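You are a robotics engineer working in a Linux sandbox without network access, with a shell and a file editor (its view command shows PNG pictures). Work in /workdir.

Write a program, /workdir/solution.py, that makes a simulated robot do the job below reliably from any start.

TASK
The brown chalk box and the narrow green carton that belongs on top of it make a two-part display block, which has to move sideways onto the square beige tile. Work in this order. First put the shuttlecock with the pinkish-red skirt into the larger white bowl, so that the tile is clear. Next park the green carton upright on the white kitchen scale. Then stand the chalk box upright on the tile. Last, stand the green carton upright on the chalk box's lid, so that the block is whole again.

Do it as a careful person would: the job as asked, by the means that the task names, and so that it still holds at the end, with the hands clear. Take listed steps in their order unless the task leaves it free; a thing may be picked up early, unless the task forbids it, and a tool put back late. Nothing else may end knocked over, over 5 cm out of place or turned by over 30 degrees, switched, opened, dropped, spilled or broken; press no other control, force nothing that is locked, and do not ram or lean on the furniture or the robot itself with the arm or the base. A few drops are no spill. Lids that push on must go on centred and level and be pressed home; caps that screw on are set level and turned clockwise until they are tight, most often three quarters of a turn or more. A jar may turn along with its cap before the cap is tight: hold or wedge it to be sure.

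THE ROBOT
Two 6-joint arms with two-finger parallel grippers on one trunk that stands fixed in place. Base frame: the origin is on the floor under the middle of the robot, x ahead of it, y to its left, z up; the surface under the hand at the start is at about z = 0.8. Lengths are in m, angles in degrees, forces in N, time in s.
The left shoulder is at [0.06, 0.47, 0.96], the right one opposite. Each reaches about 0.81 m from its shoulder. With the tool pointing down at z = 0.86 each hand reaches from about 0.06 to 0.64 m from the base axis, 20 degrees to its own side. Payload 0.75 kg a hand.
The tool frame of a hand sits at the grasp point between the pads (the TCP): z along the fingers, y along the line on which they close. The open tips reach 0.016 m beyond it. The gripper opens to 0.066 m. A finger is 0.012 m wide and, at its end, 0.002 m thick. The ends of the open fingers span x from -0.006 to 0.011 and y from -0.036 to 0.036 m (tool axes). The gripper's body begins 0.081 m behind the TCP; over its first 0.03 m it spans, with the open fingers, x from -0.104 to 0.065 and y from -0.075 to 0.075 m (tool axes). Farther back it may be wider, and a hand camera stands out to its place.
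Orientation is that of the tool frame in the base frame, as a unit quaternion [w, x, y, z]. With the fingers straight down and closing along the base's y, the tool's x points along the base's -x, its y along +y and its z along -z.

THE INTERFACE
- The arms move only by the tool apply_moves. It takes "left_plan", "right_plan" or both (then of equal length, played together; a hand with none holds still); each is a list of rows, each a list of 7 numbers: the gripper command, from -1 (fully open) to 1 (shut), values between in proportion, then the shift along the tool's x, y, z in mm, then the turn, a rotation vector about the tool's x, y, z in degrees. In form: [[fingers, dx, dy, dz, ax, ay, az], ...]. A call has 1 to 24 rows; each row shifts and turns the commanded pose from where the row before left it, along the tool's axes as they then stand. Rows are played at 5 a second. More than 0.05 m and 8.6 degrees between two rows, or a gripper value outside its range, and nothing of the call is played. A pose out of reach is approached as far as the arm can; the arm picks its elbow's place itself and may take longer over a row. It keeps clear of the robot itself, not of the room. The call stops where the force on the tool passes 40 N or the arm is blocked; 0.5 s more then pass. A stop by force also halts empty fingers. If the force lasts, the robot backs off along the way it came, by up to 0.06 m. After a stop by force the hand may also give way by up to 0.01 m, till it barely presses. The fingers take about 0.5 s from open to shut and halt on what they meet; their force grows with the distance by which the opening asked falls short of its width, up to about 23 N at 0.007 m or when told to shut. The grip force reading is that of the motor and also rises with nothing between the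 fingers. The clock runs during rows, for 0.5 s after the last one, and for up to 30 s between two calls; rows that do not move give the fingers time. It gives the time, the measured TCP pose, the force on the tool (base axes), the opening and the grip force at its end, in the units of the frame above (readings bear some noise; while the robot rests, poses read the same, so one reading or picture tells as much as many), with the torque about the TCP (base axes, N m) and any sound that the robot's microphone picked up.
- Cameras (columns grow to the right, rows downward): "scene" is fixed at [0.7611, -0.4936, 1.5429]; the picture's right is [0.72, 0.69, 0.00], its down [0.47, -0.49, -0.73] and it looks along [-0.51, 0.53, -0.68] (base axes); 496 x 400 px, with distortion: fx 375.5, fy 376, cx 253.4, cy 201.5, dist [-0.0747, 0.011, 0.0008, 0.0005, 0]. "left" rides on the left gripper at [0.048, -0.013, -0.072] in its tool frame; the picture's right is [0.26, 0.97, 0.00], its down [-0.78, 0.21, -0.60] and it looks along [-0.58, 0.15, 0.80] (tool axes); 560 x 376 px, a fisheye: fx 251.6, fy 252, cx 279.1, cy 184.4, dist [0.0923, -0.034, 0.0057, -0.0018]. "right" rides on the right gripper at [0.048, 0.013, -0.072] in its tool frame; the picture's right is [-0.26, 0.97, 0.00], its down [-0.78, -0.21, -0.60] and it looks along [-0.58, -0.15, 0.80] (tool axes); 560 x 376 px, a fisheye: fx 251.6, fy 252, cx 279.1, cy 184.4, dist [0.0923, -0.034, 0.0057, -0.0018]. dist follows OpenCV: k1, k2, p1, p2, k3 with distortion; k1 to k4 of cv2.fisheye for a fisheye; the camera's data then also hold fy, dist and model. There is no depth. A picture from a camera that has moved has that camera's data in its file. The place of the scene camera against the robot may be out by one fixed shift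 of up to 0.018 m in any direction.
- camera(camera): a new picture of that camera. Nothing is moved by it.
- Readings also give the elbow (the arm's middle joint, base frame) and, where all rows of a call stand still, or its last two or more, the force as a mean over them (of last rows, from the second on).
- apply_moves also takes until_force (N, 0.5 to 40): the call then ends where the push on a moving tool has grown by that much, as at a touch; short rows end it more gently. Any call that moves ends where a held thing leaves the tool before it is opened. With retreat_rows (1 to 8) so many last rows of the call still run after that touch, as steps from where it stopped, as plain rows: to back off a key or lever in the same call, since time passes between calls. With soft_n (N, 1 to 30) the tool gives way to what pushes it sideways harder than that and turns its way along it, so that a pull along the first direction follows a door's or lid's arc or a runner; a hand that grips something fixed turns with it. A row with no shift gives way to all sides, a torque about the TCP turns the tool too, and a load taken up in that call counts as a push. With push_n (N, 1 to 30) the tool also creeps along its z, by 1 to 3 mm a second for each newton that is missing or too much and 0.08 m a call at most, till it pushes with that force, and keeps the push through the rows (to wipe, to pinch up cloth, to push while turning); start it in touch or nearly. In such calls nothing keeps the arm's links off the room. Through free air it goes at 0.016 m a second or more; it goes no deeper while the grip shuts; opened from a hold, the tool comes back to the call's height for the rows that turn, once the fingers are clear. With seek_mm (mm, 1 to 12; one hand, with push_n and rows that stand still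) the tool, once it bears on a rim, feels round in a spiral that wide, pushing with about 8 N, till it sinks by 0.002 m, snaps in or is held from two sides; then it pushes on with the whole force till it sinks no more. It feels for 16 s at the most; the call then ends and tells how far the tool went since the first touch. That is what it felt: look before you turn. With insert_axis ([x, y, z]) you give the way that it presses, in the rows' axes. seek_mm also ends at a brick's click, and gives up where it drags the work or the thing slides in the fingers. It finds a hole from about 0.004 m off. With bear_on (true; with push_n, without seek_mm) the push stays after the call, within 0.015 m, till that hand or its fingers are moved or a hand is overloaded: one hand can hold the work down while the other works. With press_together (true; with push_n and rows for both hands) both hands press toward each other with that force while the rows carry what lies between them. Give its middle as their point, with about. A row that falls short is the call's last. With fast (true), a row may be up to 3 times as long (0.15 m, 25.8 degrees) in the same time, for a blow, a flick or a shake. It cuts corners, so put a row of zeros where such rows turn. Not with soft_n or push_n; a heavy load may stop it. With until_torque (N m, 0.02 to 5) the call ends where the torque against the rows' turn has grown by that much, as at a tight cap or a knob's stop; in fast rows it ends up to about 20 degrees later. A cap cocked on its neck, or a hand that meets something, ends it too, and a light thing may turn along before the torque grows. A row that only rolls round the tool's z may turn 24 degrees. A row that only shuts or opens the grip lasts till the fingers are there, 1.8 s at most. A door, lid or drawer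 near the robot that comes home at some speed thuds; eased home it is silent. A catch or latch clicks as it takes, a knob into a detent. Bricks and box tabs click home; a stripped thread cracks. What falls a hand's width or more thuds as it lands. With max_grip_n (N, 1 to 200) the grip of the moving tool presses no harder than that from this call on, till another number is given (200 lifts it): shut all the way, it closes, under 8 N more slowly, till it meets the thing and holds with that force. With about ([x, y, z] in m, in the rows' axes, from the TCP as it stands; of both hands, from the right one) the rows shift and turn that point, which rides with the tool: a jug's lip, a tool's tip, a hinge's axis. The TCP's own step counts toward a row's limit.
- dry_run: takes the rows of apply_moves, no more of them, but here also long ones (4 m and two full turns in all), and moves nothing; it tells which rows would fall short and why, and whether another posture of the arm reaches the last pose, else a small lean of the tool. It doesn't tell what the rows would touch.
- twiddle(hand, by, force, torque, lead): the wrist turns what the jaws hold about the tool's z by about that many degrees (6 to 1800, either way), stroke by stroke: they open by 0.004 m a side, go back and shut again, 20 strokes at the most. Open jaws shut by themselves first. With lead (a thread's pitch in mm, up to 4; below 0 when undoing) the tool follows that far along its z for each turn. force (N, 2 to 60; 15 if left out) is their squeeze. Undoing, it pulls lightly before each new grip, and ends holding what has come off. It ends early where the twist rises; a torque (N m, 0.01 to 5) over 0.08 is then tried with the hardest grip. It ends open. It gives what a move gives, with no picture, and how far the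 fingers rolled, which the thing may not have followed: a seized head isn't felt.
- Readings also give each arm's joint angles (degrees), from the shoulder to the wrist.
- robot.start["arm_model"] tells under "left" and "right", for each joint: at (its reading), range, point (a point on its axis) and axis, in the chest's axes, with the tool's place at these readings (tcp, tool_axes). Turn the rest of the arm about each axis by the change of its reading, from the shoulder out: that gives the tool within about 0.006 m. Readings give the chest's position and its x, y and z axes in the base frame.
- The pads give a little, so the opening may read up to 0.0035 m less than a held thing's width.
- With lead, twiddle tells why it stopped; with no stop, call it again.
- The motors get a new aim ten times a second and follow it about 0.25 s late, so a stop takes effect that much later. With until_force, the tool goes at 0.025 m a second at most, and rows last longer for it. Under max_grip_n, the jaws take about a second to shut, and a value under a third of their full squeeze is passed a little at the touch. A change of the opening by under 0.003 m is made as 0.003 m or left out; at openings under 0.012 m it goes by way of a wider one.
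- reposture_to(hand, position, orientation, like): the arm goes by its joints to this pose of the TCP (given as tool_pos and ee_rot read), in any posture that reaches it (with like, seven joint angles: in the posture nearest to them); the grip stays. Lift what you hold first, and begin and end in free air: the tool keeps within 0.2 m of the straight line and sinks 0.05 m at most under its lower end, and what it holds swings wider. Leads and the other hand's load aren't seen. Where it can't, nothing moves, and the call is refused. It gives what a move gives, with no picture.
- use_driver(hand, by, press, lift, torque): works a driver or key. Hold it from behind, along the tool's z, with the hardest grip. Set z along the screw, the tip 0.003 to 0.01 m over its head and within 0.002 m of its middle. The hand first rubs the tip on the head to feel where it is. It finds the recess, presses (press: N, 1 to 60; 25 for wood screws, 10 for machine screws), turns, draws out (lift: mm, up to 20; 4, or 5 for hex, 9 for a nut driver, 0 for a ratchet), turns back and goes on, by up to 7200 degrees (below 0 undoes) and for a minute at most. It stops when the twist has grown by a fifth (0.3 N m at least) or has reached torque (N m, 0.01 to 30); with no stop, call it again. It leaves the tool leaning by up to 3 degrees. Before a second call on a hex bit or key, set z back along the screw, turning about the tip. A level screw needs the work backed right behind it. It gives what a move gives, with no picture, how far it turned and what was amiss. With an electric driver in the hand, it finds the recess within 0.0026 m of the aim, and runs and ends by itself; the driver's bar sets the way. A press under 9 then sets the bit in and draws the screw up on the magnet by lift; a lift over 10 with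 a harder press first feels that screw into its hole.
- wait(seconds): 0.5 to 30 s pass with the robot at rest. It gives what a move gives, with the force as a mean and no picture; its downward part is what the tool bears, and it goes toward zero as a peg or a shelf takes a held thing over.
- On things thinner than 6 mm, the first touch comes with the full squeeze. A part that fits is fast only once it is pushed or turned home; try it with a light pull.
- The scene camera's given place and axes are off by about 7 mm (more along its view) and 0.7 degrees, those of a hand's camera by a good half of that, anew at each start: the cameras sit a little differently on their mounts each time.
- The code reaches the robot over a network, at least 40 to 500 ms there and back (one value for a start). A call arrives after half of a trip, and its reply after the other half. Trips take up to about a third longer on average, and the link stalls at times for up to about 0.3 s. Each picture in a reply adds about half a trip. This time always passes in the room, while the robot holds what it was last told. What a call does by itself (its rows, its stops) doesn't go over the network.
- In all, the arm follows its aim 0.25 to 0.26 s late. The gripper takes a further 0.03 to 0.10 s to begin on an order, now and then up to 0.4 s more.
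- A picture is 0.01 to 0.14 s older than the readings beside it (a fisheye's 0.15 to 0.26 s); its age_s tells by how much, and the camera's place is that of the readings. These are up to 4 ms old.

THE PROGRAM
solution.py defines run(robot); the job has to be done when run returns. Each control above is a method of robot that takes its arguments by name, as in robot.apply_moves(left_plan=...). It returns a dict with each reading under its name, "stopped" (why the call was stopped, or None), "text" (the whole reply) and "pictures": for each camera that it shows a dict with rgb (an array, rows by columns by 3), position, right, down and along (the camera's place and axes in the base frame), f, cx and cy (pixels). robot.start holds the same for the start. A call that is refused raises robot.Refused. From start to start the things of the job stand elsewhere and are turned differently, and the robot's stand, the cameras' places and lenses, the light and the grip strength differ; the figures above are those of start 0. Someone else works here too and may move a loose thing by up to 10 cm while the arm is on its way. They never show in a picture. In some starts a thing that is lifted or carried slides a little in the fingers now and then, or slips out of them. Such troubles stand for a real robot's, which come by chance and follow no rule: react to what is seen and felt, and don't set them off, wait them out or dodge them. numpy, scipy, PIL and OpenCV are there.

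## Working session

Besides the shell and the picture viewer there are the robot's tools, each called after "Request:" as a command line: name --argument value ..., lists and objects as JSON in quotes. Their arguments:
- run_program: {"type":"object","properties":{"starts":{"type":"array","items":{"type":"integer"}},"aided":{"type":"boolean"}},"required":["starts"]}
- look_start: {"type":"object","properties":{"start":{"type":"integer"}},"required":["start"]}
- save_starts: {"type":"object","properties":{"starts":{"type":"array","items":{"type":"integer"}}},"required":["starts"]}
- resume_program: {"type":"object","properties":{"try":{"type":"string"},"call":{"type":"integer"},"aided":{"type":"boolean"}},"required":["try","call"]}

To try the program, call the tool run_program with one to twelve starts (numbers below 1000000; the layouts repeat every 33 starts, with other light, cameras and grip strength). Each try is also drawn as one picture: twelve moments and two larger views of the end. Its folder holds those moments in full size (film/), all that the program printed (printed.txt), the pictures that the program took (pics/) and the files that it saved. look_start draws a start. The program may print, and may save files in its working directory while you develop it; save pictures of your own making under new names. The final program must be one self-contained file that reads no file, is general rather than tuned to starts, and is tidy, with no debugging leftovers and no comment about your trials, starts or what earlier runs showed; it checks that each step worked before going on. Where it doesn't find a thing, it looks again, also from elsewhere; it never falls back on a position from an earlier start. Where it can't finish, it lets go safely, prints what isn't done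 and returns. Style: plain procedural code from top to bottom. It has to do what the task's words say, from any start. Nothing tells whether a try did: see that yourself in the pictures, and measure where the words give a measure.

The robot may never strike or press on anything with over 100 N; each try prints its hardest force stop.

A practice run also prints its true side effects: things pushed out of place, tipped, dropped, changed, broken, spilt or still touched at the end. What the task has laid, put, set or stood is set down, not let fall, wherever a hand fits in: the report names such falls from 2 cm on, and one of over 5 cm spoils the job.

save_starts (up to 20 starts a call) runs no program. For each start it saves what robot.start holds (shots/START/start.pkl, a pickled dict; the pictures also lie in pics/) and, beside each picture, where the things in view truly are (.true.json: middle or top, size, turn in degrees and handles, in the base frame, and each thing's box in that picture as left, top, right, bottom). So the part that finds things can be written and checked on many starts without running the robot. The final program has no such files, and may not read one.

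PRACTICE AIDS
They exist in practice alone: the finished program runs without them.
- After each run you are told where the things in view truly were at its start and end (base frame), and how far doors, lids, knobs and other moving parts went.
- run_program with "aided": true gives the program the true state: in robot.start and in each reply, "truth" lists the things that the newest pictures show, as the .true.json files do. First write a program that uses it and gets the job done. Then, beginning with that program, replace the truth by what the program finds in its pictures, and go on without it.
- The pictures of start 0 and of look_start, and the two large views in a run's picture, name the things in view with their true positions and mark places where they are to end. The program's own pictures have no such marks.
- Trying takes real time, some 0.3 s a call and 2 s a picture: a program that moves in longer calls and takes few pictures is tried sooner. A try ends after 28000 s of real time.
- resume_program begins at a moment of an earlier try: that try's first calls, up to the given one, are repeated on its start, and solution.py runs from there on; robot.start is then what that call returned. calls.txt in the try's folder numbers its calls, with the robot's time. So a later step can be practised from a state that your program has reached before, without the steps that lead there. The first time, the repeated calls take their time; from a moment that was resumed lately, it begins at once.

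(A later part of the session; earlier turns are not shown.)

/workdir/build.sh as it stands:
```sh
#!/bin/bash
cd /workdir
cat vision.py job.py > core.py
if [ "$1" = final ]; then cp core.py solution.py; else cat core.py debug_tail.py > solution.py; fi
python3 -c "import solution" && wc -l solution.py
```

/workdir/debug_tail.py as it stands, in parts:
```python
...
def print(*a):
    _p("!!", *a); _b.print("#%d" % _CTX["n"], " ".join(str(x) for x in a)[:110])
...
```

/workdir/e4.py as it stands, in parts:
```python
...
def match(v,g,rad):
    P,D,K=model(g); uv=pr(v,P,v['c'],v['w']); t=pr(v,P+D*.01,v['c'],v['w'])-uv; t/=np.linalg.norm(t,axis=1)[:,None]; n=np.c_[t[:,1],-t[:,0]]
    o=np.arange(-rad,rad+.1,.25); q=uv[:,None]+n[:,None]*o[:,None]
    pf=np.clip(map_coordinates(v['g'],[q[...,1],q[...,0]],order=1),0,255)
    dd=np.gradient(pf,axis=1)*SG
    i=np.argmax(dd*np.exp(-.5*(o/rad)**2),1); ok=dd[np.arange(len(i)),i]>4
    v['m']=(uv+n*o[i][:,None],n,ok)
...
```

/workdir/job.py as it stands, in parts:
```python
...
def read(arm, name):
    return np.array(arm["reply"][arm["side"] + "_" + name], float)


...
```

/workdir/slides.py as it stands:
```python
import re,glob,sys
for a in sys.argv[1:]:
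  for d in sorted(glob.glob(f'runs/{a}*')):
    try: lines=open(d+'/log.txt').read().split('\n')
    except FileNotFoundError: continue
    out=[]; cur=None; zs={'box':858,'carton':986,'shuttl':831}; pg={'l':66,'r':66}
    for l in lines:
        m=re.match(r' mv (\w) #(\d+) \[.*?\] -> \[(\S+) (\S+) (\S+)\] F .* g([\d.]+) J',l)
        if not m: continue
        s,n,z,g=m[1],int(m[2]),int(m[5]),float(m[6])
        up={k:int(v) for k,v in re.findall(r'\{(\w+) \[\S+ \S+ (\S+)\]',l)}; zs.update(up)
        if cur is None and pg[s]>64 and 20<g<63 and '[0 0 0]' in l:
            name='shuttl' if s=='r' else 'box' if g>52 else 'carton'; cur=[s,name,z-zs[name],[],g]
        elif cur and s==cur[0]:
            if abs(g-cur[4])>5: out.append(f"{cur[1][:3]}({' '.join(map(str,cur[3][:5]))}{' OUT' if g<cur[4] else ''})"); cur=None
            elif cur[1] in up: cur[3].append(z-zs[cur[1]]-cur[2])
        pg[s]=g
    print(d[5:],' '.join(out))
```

Request:
run_program --starts '[59,53,61,94,92,103,221,30]' --aided true

```text
start 59: the program ran to its end; ended at 285 s after 167 calls; force stops 0; side effects: none; picture: runs/031_start59/film.png
truly, at the start (base frame, m): pink shuttlecock middle [0.311, -0.062, 0.831], turned -84.0 degrees; mixing bowl middle [0.367, -0.288, 0.834], turned -172.0 degrees; gel carton middle [0.465, 0.092, 0.986], turned 83.0 degrees; kitchen scale pan top [0.368, 0.35, 0.818], turned -90.0 degrees; chalk box middle [0.465, 0.092, 0.858], turned 83.0 degrees; swatch tile middle [0.35, -0.03, 0.806], turned -90.0 degrees; chalk box lid middle [0.465, 0.092, 0.918], turned to -0.0 degrees (shut 0.0, open 170.0); gel carton lid middle [0.466, 0.092, 1.055], turned to -0.0 degrees (shut 0.0, open 170.0); kitchen scale tare button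 middle [0.264, 0.295, 0.819], slid to -0.0 (shut 0.0, open 0.002); kitchen scale middle [0.35, 0.35, 0.809], turned -90.0 degrees
truly, at the end (base frame, m): pink shuttlecock middle [0.371, -0.284, 0.838], turned -114.0 degrees; mixing bowl middle [0.367, -0.288, 0.834], turned -173.0 degrees; gel carton middle [0.355, -0.044, 0.998], turned 32.0 degrees; kitchen scale pan top [0.368, 0.35, 0.818], turned -90.0 degrees; chalk box middle [0.353, -0.04, 0.87], turned 122.0 degrees; swatch tile middle [0.35, -0.031, 0.806], turned -90.0 degrees; chalk box lid middle [0.354, -0.039, 0.93], turned to -0.0 degrees (shut 0.0, open 170.0); gel carton lid middle [0.355, -0.044, 1.067], turned to -0.0 degrees (shut 0.0, open 170.0); kitchen scale tare button middle [0.264, 0.295, 0.819], slid to -0.0 (shut 0.0, open 0.002); lid middle [0.305, -0.57, 0.848], turned -90.0 degrees; kitchen scale middle [0.35, 0.35, 0.809], turned -90.0 degrees; blue shuttlecock middle [0.655, -0.368, 0.821], turned 25.0 degrees; aloe gel jar middle [0.305, -0.57, 0.825], turned -90.0 degrees
truly, parts that move: chalk box lid turns from 0 (shut) to 170 (open) degrees: -0 at the start, -0 to -0 on the way, -0 at the end; gel carton lid turns from 0 (shut) to 170 (open) degrees: -0 at the start, -0 to -0 on the way, -0 at the end; kitchen scale tare button slides from 0 (shut) to 2 (open) mm: -0 at the start, -0 to -0 on the way, -0 at the end
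#167 Done.

start 53: the program ran to its end; ended at 259 s after 159 calls; force stops 0; side effects: none; picture: runs/031_start53/film.png
truly, at the start (base frame, m): pink shuttlecock middle [0.311, -0.112, 0.831], turned -84.0 degrees; mixing bowl middle [0.321, -0.285, 0.834], turned -12.0 degrees; gel carton middle [0.386, 0.147, 0.986], turned 177.0 degrees; kitchen scale pan top [0.368, 0.3, 0.818], turned -90.0 degrees; chalk box middle [0.386, 0.147, 0.858], turned 177.0 degrees; swatch tile middle [0.35, -0.08, 0.806], turned -90.0 degrees; chalk box lid middle [0.386, 0.147, 0.918], turned to -0.0 degrees (shut 0.0, open 170.0); gel carton lid middle [0.386, 0.147, 1.055], turned to -0.0 degrees (shut 0.0, open 170.0); kitchen scale tare button middle [0.264, 0.245, 0.819], slid to -0.0 (shut 0.0, open 0.002); kitchen scale middle [0.35, 0.3, 0.809], turned -90.0 degrees
truly, at the end (base frame, m): pink shuttlecock middle [0.325, -0.283, 0.838], turned -115.0 degrees; mixing bowl middle [0.321, -0.285, 0.834], turned -12.0 degrees; gel carton middle [0.347, -0.089, 0.998], turned 113.0 degrees; kitchen scale pan top [0.368, 0.3, 0.818], turned -90.0 degrees; chalk box middle [0.347, -0.083, 0.87], turned 117.0 degrees; swatch tile middle [0.35, -0.08, 0.806], turned -90.0 degrees; chalk box lid middle [0.347, -0.083, 0.93], turned to -0.0 degrees (shut 0.0, open 170.0); gel carton lid middle [0.347, -0.088, 1.067], turned to -0.0 degrees (shut 0.0, open 170.0); kitchen scale tare button middle [0.264, 0.245, 0.819], slid to -0.0 (shut 0.0, open 0.002); kitchen scale middle [0.35, 0.3, 0.809], turned -90.0 degrees; lid middle [0.305, -0.62, 0.848], turned -90.0 degrees; aloe gel jar middle [0.305, -0.62, 0.825], turned -90.0 degrees;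 blue shuttlecock middle [0.654, -0.418, 0.821], turned 25.0 degrees
truly, parts that move: chalk box lid turns from 0 (shut) to 170 (open) degrees: -0 at the start, -0 to -0 on the way, -0 at the end; gel carton lid turns from 0 (shut) to 170 (open) degrees: -0 at the start, -0 to -0 on the way, -0 at the end; kitchen scale tare button slides from 0 (shut) to 2 (open) mm: -0 at the start, -0 to -0 on the way, -0 at the end; after sun lotion pump bottle pump slides from 0 (shut) to 13 (open) mm: -0 at the start, -0 to -0 on the way, -0 at the end
#159 Done.

start 61: the program ran to its end; ended at 223 s after 168 calls; force stops 0; side effects: none; picture: runs/031_start61/film.png
truly, at the start (base frame, m): pink shuttlecock middle [0.361, -0.062, 0.831], turned -84.0 degrees; mixing bowl middle [0.483, -0.233, 0.834], turned -84.0 degrees; gel carton middle [0.44, 0.105, 0.986], turned 171.0 degrees; kitchen scale pan top [0.418, 0.35, 0.818], turned -90.0 degrees; chalk box middle [0.44, 0.105, 0.858], turned 171.0 degrees; swatch tile middle [0.4, -0.03, 0.806], turned -90.0 degrees; chalk box lid middle [0.44, 0.105, 0.918], turned to -0.0 degrees (shut 0.0, open 170.0); gel carton lid middle [0.44, 0.106, 1.055], turned to -0.0 degrees (shut 0.0, open 170.0); kitchen scale tare button middle [0.314, 0.295, 0.819], slid to -0.0 (shut 0.0, open 0.002); kitchen scale middle [0.4, 0.35, 0.809], turned -90.0 degrees
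truly, at the end (base frame, m): pink shuttlecock middle [0.486, -0.231, 0.838], turned -104.0 degrees; mixing bowl middle [0.483, -0.233, 0.834], turned -84.0 degrees; gel carton middle [0.403, -0.04, 0.998], turned 129.0 degrees; kitchen scale pan top [0.418, 0.35, 0.818], turned -90.0 degrees; chalk box middle [0.402, -0.038, 0.87], turned 129.0 degrees; swatch tile middle [0.4, -0.03, 0.806], turned -90.0 degrees; chalk box lid middle [0.402, -0.037, 0.93], turned to -0.0 degrees (shut 0.0, open 170.0); gel carton lid middle [0.404, -0.04, 1.067], turned to -0.0 degrees (shut 0.0, open 170.0); kitchen scale tare button middle [0.314, 0.295, 0.819], slid to -0.0 (shut 0.0, open 0.002); blue shuttlecock middle [0.705, -0.368, 0.821], turned 25.0 degrees; lid middle [0.355, -0.57, 0.848], turned -90.0 degrees; kitchen scale middle [0.4, 0.35, 0.809], turned -90.0 degrees; aloe gel jar middle [0.355, -0.57, 0.825], turned -90.0 degrees
truly, parts that move: chalk box lid turns from 0 (shut) to 170 (open) degrees: -0 at the start, -0 to -0 on the way, -0 at the end; gel carton lid turns from 0 (shut) to 170 (open) degrees: -0 at the start, -0 to -0 on the way, -0 at the end; kitchen scale tare button slides from 0 (shut) to 2 (open) mm: -0 at the start, -0 to -0 on the way, -0 at the end
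#168 Done.

start 94: the program ran to its end; ended at 269 s after 170 calls; force stops 0; side effects: none; picture: runs/031_start94/film.png
truly, at the start (base frame, m): pink shuttlecock middle [0.361, -0.062, 0.831], turned -84.0 degrees; mixing bowl middle [0.483, -0.233, 0.834], turned -84.0 degrees; gel carton middle [0.44, 0.105, 0.986], turned 171.0 degrees; kitchen scale pan top [0.418, 0.35, 0.818], turned -90.0 degrees; chalk box middle [0.44, 0.105, 0.858], turned 171.0 degrees; swatch tile middle [0.4, -0.03, 0.806], turned -90.0 degrees; chalk box lid middle [0.44, 0.105, 0.918], turned to -0.0 degrees (shut 0.0, open 170.0); gel carton lid middle [0.44, 0.106, 1.055], turned to -0.0 degrees (shut 0.0, open 170.0); kitchen scale tare button middle [0.314, 0.295, 0.819], slid to -0.0 (shut 0.0, open 0.002); kitchen scale middle [0.4, 0.35, 0.809], turned -90.0 degrees
truly, at the end (base frame, m): pink shuttlecock middle [0.488, -0.229, 0.838], turned -106.0 degrees; mixing bowl middle [0.483, -0.233, 0.834], turned -84.0 degrees; gel carton middle [0.406, -0.043, 0.998], turned 129.0 degrees; kitchen scale pan top [0.418, 0.35, 0.818], turned -90.0 degrees; chalk box middle [0.404, -0.037, 0.87], turned 128.0 degrees; swatch tile middle [0.4, -0.03, 0.806], turned -90.0 degrees; chalk box lid middle [0.405, -0.037, 0.93], turned to -0.0 degrees (shut 0.0, open 170.0); gel carton lid middle [0.407, -0.043, 1.067], turned to -0.0 degrees (shut 0.0, open 170.0); blue shuttlecock middle [0.705, -0.368, 0.821], turned 25.0 degrees; kitchen scale middle [0.4, 0.35, 0.809], turned -90.0 degrees
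truly, parts that move: chalk box lid turns from 0 (shut) to 170 (open) degrees: -0 at the start, -0 to -0 on the way, -0 at the end; gel carton lid turns from 0 (shut) to 170 (open) degrees: -0 at the start, -0 to 0.1 on the way, -0 at the end; kitchen scale tare button slides from 0 (shut) to 2 (open) mm: -0 at the start, -0 to -0 on the way, -0 at the end; after sun lotion pump bottle pump slides from 0 (shut) to 13 (open) mm: -0 at the start, -0 to -0 on the way, -0 at the end
#170 Done.

start 92: the program ran to its end; ended at 240 s after 164 calls; force stops 0; side effects: none; picture: runs/031_start92/film.png
truly, at the start (base frame, m): pink shuttlecock middle [0.311, -0.062, 0.831], turned -84.0 degrees; mixing bowl middle [0.367, -0.288, 0.834], turned -173.0 degrees; gel carton middle [0.465, 0.092, 0.986], turned 83.0 degrees; kitchen scale pan top [0.368, 0.35, 0.818], turned -90.0 degrees; chalk box middle [0.465, 0.092, 0.858], turned 83.0 degrees; swatch tile middle [0.35, -0.03, 0.806], turned -90.0 degrees; chalk box lid middle [0.466, 0.092, 0.918], turned to -0.0 degrees (shut 0.0, open 170.0); gel carton lid middle [0.466, 0.092, 1.055], turned to -0.0 degrees (shut 0.0, open 170.0); kitchen scale tare button middle [0.264, 0.295, 0.819], slid to -0.0 (shut 0.0, open 0.002); kitchen scale middle [0.35, 0.35, 0.809], turned -90.0 degrees
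truly, at the end (base frame, m): pink shuttlecock middle [0.372, -0.283, 0.838], turned -97.0 degrees; mixing bowl middle [0.367, -0.288, 0.834], turned -173.0 degrees; gel carton middle [0.355, -0.044, 0.998], turned 30.0 degrees; kitchen scale pan top [0.368, 0.35, 0.818], turned -90.0 degrees; chalk box middle [0.353, -0.039, 0.87], turned 121.0 degrees; swatch tile middle [0.35, -0.03, 0.806], turned -90.0 degrees; chalk box lid middle [0.353, -0.039, 0.93], turned to -0.0 degrees (shut 0.0, open 170.0); gel carton lid middle [0.355, -0.044, 1.067], turned to -0.0 degrees (shut 0.0, open 170.0); kitchen scale tare button middle [0.264, 0.295, 0.819], slid to -0.0 (shut 0.0, open 0.002); lid middle [0.305, -0.57, 0.848], turned -90.0 degrees; kitchen scale middle [0.35, 0.35, 0.809], turned -90.0 degrees; blue shuttlecock middle [0.654, -0.368, 0.821], turned 25.0 degrees; aloe gel jar middle [0.305, -0.57, 0.825], turned -90.0 degrees
truly, parts that move: chalk box lid turns from 0 (shut) to 170 (open) degrees: -0 at the start, -0 to -0 on the way, -0 at the end; gel carton lid turns from 0 (shut) to 170 (open) degrees: -0 at the start, -0 to -0 on the way, -0 at the end; kitchen scale tare button slides from 0 (shut) to 2 (open) mm: -0 at the start, -0 to -0 on the way, -0 at the end
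#164 Done.

start 103: the program ran to its end; ended at 236 s after 158 calls; force stops 0; side effects: none; picture: runs/031_start103/film.png
truly, at the start (base frame, m): pink shuttlecock middle [0.311, -0.062, 0.831], turned -84.0 degrees; mixing bowl middle [0.341, -0.275, 0.834], turned 89.0 degrees; gel carton middle [0.361, 0.113, 0.986], turned -169.0 degrees; kitchen scale pan top [0.368, 0.35, 0.818], turned -90.0 degrees; chalk box middle [0.361, 0.113, 0.858], turned -169.0 degrees; swatch tile middle [0.35, -0.03, 0.806], turned -90.0 degrees; chalk box lid middle [0.361, 0.113, 0.918], turned to -0.0 degrees (shut 0.0, open 170.0); gel carton lid middle [0.361, 0.113, 1.055], turned to -0.0 degrees (shut 0.0, open 170.0); kitchen scale tare button middle [0.264, 0.295, 0.819], slid to -0.0 (shut 0.0, open 0.002); kitchen scale middle [0.35, 0.35, 0.809], turned -90.0 degrees
truly, at the end (base frame, m): pink shuttlecock middle [0.347, -0.274, 0.838], turned -158.0 degrees; mixing bowl middle [0.341, -0.275, 0.834], turned 89.0 degrees; gel carton middle [0.362, -0.033, 0.998], turned -148.0 degrees; kitchen scale pan top [0.368, 0.35, 0.818], turned -90.0 degrees; chalk box middle [0.356, -0.035, 0.87], turned 118.0 degrees; swatch tile middle [0.35, -0.03, 0.806], turned -90.0 degrees; chalk box lid middle [0.356, -0.035, 0.93], turned to -0.0 degrees (shut 0.0, open 170.0); gel carton lid middle [0.362, -0.032, 1.067], turned to -0.0 degrees (shut 0.0, open 170.0); kitchen scale tare button middle [0.264, 0.295, 0.819], slid to -0.0 (shut 0.0, open 0.002); kitchen scale middle [0.35, 0.35, 0.809], turned -90.0 degrees; blue shuttlecock middle [0.654, -0.368, 0.821], turned 25.0 degrees
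truly, parts that move: chalk box lid turns from 0 (shut) to 170 (open) degrees: -0 at the start, -0 to -0 on the way, -0 at the end; gel carton lid turns from 0 (shut) to 170 (open) degrees: -0 at the start, -0 to -0 on the way, -0 at the end; kitchen scale tare button slides from 0 (shut) to 2 (open) mm: -0 at the start, -0 to -0 on the way, -0 at the end; after sun lotion pump bottle pump slides from 0 (shut) to 13 (open) mm: -0 at the start, -0 to -0 on the way, -0 at the end; gel carton tuck flap turns from 0 (shut) to 80 (open) degrees: 0.1 at the start, 0.1 to 1.1 on the way, 1.1 at the end
#158 Done.

start 221: the program ran to its end; ended at 261 s after 160 calls; force stops 0; side effects: none; picture: runs/031_start221/film.png
truly, at the start (base frame, m): pink shuttlecock middle [0.261, -0.062, 0.831], turned -84.0 degrees; mixing bowl middle [0.302, -0.239, 0.834], turned -75.0 degrees; gel carton middle [0.371, 0.092, 0.986], turned -171.0 degrees; kitchen scale pan top [0.318, 0.35, 0.818], turned -90.0 degrees; chalk box middle [0.371, 0.092, 0.858], turned -171.0 degrees; swatch tile middle [0.3, -0.03, 0.806], turned -90.0 degrees; chalk box lid middle [0.371, 0.092, 0.918], turned to -0.0 degrees (shut 0.0, open 170.0); gel carton lid middle [0.371, 0.092, 1.055], turned to -0.0 degrees (shut 0.0, open 170.0); kitchen scale tare button middle [0.214, 0.295, 0.819], slid to -0.0 (shut 0.0, open 0.002); kitchen scale middle [0.3, 0.35, 0.809], turned -90.0 degrees
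truly, at the end (base frame, m): pink shuttlecock middle [0.306, -0.239, 0.838], turned -103.0 degrees; mixing bowl middle [0.302, -0.239, 0.834], turned -75.0 degrees; gel carton middle [0.306, -0.037, 0.998], turned -155.0 degrees; kitchen scale pan top [0.318, 0.35, 0.818], turned -90.0 degrees; chalk box middle [0.304, -0.036, 0.87], turned 115.0 degrees; swatch tile middle [0.3, -0.03, 0.806], turned -90.0 degrees; chalk box lid middle [0.304, -0.036, 0.93], turned to -0.0 degrees (shut 0.0, open 170.0); gel carton lid middle [0.306, -0.037, 1.067], turned to -0.0 degrees (shut 0.0, open 170.0); kitchen scale tare button middle [0.214, 0.295, 0.819], slid to -0.0 (shut 0.0, open 0.002); kitchen scale middle [0.3, 0.35, 0.809], turned -90.0 degrees; blue shuttlecock middle [0.604, -0.368, 0.821], turned 25.0 degrees
truly, parts that move: chalk box lid turns from 0 (shut) to 170 (open) degrees: -0 at the start, -0 to -0 on the way, -0 at the end; gel carton lid turns from 0 (shut) to 170 (open) degrees: -0 at the start, -0 to -0 on the way, -0 at the end; kitchen scale tare button slides from 0 (shut) to 2 (open) mm: -0 at the start, -0 to -0 on the way, -0 at the end; after sun lotion pump bottle pump slides from 0 (shut) to 13 (open) mm: -0 at the start, -0 to -0 on the way, -0 at the end
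#160 Done.

start 30: the program ran to its end; ended at 252 s after 153 calls; force stops 0; side effects: none; picture: runs/031_start30/film.png
truly, at the start (base frame, m): pink shuttlecock middle [0.311, -0.062, 0.831], turned -84.0 degrees; mixing bowl middle [0.406, -0.196, 0.834], turned 91.0 degrees; gel carton middle [0.375, 0.162, 0.986], turned -123.0 degrees; kitchen scale pan top [0.368, 0.35, 0.818], turned -90.0 degrees; chalk box middle [0.375, 0.162, 0.858], turned -123.0 degrees; swatch tile middle [0.35, -0.03, 0.806], turned -90.0 degrees; chalk box lid middle [0.375, 0.162, 0.918], turned to -0.0 degrees (shut 0.0, open 170.0); gel carton lid middle [0.375, 0.162, 1.055], turned to -0.0 degrees (shut 0.0, open 170.0); kitchen scale tare button middle [0.264, 0.295, 0.819], slid to -0.0 (shut 0.0, open 0.002); kitchen scale middle [0.35, 0.35, 0.809], turned -90.0 degrees
truly, at the end (base frame, m): pink shuttlecock middle [0.41, -0.193, 0.838], turned -103.0 degrees; mixing bowl middle [0.406, -0.196, 0.834], turned 91.0 degrees; gel carton middle [0.357, -0.035, 0.998], turned -152.0 degrees; kitchen scale pan top [0.368, 0.35, 0.818], turned -90.0 degrees; chalk box middle [0.354, -0.036, 0.87], turned -62.0 degrees; swatch tile middle [0.35, -0.03, 0.806], turned -90.0 degrees; chalk box lid middle [0.354, -0.037, 0.93], turned to -0.0 degrees (shut 0.0, open 170.0); gel carton lid middle [0.357, -0.034, 1.067], turned to -0.0 degrees (shut 0.0, open 170.0); kitchen scale tare button middle [0.264, 0.295, 0.819], slid to -0.0 (shut 0.0, open 0.002); kitchen scale middle [0.35, 0.35, 0.809], turned -90.0 degrees; blue shuttlecock middle [0.655, -0.368, 0.821], turned 25.0 degrees
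truly, parts that move: chalk box lid turns from 0 (shut) to 170 (open) degrees: -0 at the start, -0 to -0 on the way, -0 at the end; gel carton lid turns from 0 (shut) to 170 (open) degrees: -0 at the start, -0 to -0 on the way, -0 at the end; kitchen scale tare button slides from 0 (shut) to 2 (open) mm: -0 at the start, -0 to -0 on the way, -0 at the end
#153 Done.
```

```bash
cd /workdir && python3 slides.py 031; grep -c thud runs/031*/log.txt | tr '\n' ' '; echo; python3 - <<'EOF'
import re,glob
for d in sorted(glob.glob('runs/031*')):
    L=open(d+'/log.txt').read().split('\n')
    pg=66
    for i,l in enumerate(L):
        m=re.match(r' mv l #(\d+) \[.*?\] -> \[(\S+) (\S+) (\S+)\] F .* g([\d.]+) J',l)
        if not m: continue
        g=float(m[5])
        if pg>64 and 52<g<63 and '[0 0 0]' in l:
            print('==',d)
            for x in L[i-2:i+2]: print(re.sub(r' J \[.*?\]','',x)[:150])
            for x in L[i+2:i+22]:
                if x.startswith('FIND') and ' box ' in x: print(x[:150])
        pg=g
EOF
```

```text
031_start103 shu(0 0 0 0 0) car(-1 -1 -1 -1 -1) box(-1 -1 -1 9 8) car(2 2 4 -1 0)
031_start221 shu(0 0 1 1 0) car(-1 -1 -1 -2 -1) box(6 6 6 4 3) car(0 6 7 7 7)
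031_start30 shu(-1 -1 -1 -1 0) car(0 6 6 9 15) box(-1 0 0 1 4) car(2 3 4 4 4)
031_start53 shu(-1 -1 0 0 -1) car(0 0 -1 -6 -6) box(-1 0 0 -2 -2) car(-1 -1 -1 4 5)
031_start59 shu(-1 -1 -1 -1 -2) car(-1 -1 -1 -3 -3) box(0 0 0 1 1) car(0 -1 -1 0 0)
031_start61 shu(0 -1 0 0 2) car(0 0 -8 -8 -4) box(-1 -1 0 -3 -4) car(-2 -3 -6 -1 -2)
031_start92 shu(0 0 0 -1 -1) car(-1 -1 -1 1 1) box(-1 -1 -1 0 1) car(-1 -1 -2 -1 -1)
031_start94 shu(0 0 0 -1 0) car(18 18 45 38 44) box(0 -1 0 -5 -6) car(-1 -1 -5 0 -1)
runs/031_start103/log.txt:2 runs/031_start221/log.txt:2 runs/031_start30/log.txt:1 runs/031_start53/log.txt:2 runs/031_start59/log.txt:2 runs/031_start61/log.txt:2 runs/031_start92/log.txt:2 runs/031_start94/log.txt:2 
== runs/031_start103
 mv l #90 [-1 0 -46] -> [351 110 873] F [3 -3 6] g66.0 N0 
   TEXT heard: thud
 mv l #91 [0 0 0] -> [350 110 872] F [2 -4 8] g58.0 N13 
 mv l #92 [0 0 52] -> [345 117 895] F [0 3 -16] g58.0 N13  {box [355 120 882] -168/3}
FIND 23 r r0.06 lean [1.7 3.6] box [256 90 877] 121/3 e0.79 f0.75 sh0.97 m1.01 err [-27 13 -3] 4 
FIND 25 r r0.03 lean [1.7 3.7] box [338 -14 856] 124/1 e0.82 f0.66 sh1.00 m1.14 err [-18 12 -2] 6 
== runs/031_start221
 mv l #94 [-1 1 -47] -> [370 94 877] F [0 -3 6] g65.9 N0 
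   TEXT heard: thud
 mv l #95 [0 0 0] -> [371 94 876] F [0 -2 6] g58.0 N13 
 mv l #96 [0 0 52] -> [367 100 898] F [1 -2 -15] g58.2 N13  {box [367 99 874] -171/4}
FIND 24 r r0.06 lean [-0.7 -0.7] box [246 80 891] 116/4 e0.82 f0.69 sh1.00 m1.14 err [-3 7 5] 1 
FIND 26 r r0.03 lean [-0.7 -0.7] box [299 -24 858] 116/2 e0.76 f0.69 sh1.00 m1.08 err [0 6 2] 1 
== runs/031_start30
 mv l #87 [0 1 -48] -> [379 166 880] F [3 -1 6] g66.0 N0 
   TEXT heard: thud
 mv l #88 [0 0 0] -> [379 166 879] F [-4 3 4] g58.0 N13 
 mv l #89 [0 0 52] -> [375 170 905] F [0 1 -15] g58.0 N13  {box [371 167 885] -123/4}
FIND 22 r r0.06 lean [-0.5  1. ] box [280 83 889] 120/4 e0.85 f0.52 sh1.00 m1.16 err [-12 7 7] 2 
FIND 24 r r0.03 lean [-0.5  1. ] box [346 -18 858] 120/3 e0.87 f0.53 sh1.00 m1.18 err [-7 9 4] 2 
== runs/031_start53
 mv l #92 [0 0 -46] -> [380 141 879] F [1 -3 6] g66.0 N0 
   TEXT heard: thud
 mv l #93 [0 0 0] -> [381 141 879] F [0 -4 5] g58.0 N15 
 mv l #94 [0 0 52] -> [377 148 903] F [0 0 -16] g58.0 N14  {box [380 155 883] 177/2}
FIND 23 r r0.06 lean [-2.9 -0.3] box [332 31 908] 116/1 e0.86 f0.75 sh1.00 m1.18 err [20 3 5] -3 
FIND 25 r r0.03 lean [-2.9 -0.2] box [361 -74 849] 113/1 e0.82 f0.73 sh1.00 m1.14 err [15 5 4] -4 
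== runs/031_start59
 mv l #98 [0 -1 -45] -> [467 98 875] F [2 0 7] g65.9 N0 
   TEXT heard: thud
 mv l #99 [0 0 0] -> [466 98 873] F [2 1 6] g58.2 N12 
 mv l #100 [0 0 52] -> [461 102 888] F [1 -1 -14] g58.2 N12  {box [461 96 873] 83/3}
FIND 25 r r0.06 lean [-2.9 -1. ] box [303 73 911] 123/3 e0.83 f0.75 sh1.00 m1.15 err [4 5 9] -0 
FIND 27 r r0.03 lean [-2.8 -1.1] box [352 -20 863] 122/1 e0.75 f0.75 sh1.00 m1.07 err [5 5 6] -0 
== runs/031_start61
 mv l #96 [0 0 -46] -> [440 105 879] F [2 -4 7] g65.9 N0 
   TEXT heard: thud
 mv l #97 [0 0 0] -> [440 104 878] F [-1 1 4] g58.1 N14 
 mv l #98 [0 0 52] -> [433 111 892] F [-1 0 -16] g58.0 N14  {box [433 114 873] 171/2}
FIND 25 r r0.06 lean [-5.9 -3.8] box [372 68 905] 127/2 e0.78 f0.71 sh0.99 m1.10 err [19 5 7] -3 
FIND 27 r r0.03 lean [-5.6 -3.7] box [413 -17 869] 124/1 e0.69 f0.77 sh1.00 m1.01 err [17 7 7] -5 
FIND 29 r r0.03 lean [-5.6 -3.7] box [415 -28 857] 124/1 e0.78 f0.79 sh1.00 m1.10 err [17 6 8] -4 
== runs/031_start92
 mv l #95 [0 1 -46] -> [464 100 874] F [2 -2 6] g66.0 N0 
   TEXT heard: thud
 mv l #96 [0 0 0] -> [465 99 874] F [0 -1 7] g58.0 N15 
 mv l #97 [0 0 52] -> [460 104 888] F [0 -2 -15] g58.0 N14  {box [459 97 873] 83/3}
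FIND 24 r r0.06 lean [-2.7 -0.9] box [307 72 911] 121/3 e0.83 f0.75 sh1.00 m1.15 err [7 5 9] -1 
FIND 26 r r0.03 lean [-2.5 -1. ] box [353 -21 866] 120/1 e0.82 f0.74 sh1.00 m1.14 err [6 5 7] -2 
== runs/031_start94
 mv l #98 [0 1 -46] -> [438 104 877] F [3 -4 7] g65.6 N0 
   TEXT heard: thud
 mv l #99 [0 0 0] -> [438 104 876] F [-4 4 4] g58.1 N15 
 mv l #100 [0 0 52] -> [431 111 893] F [0 1 -16] g57.8 N15  {box [433 113 875] 171/2}
FIND 30 r r0.06 lean [-6.6 -1.9] box [374 66 913] 127/2 e0.85 f0.70 sh1.00 m1.17 err [21 4 11] -3 
FIND 32 r r0.03 lean [-6.2 -2.1] box [410 -22 874] 125/1 e0.85 f0.72 sh1.00 m1.17 err [17 3 11] -3 
```

```bash
cd /workdir && ./build.sh final && awk 'length>120' solution.py; cp solution.py final_032.py; diff final_026.py solution.py; md5sum solution.py
```

```text
913 solution.py
33,34c33,35
< # height: of the grip above the base; depth: below the top; widths: of a good grip; period: of the headings that serve;
< # play: sideways error allowed before the fingers go down; stations: places to look from, behind and above the top.
---
> # height: of the grip above the base; depth: below the top; short: of the middle, so that the hand's camera clears it;
> # widths: of a good grip; play: sideways error allowed before the fingers go down; period: of the headings that serve;
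> # stations: places to look from, behind and above the top.
36c37
<     "shuttlecock": {"height": 0.023, "depth": 0.012, "widths": (0.02, 0.04), "play": 0.008, "period": 180,
---
>     "shuttlecock": {"height": 0.023, "depth": 0.012, "short": 0.0, "widths": (0.02, 0.04), "play": 0.008, "period": 180,
38c39
<     "carton": {"height": 0.082, "depth": 0.055, "widths": (0.033, 0.05), "play": 0.005, "period": 90,
---
>     "carton": {"height": 0.082, "depth": 0.055, "short": 0.0, "widths": (0.033, 0.05), "play": 0.005, "period": 90,
40,41c41,42
<     "box": {"height": 0.093, "depth": 0.025, "widths": (0.053, 0.063), "play": 0.0011, "period": 180,
<             "stations": [(0.09, 0.095), (0.0, 0.07), (0.0, 0.047), (0.0, 0.027)]},
---
>     "box": {"height": 0.076, "depth": 0.042, "short": 0.007, "widths": (0.053, 0.063), "play": 0.0011, "period": 180,
>             "stations": [(0.09, 0.095), (0.007, 0.07), (0.007, 0.047), (0.007, 0.027)]},
603c604
<             return point, heading - turned, tilt
---
>             return point - grasp["short"] * direction(heading), heading - turned, tilt
615d3e897cd53fba7e3b91a422c9f759  solution.py
```

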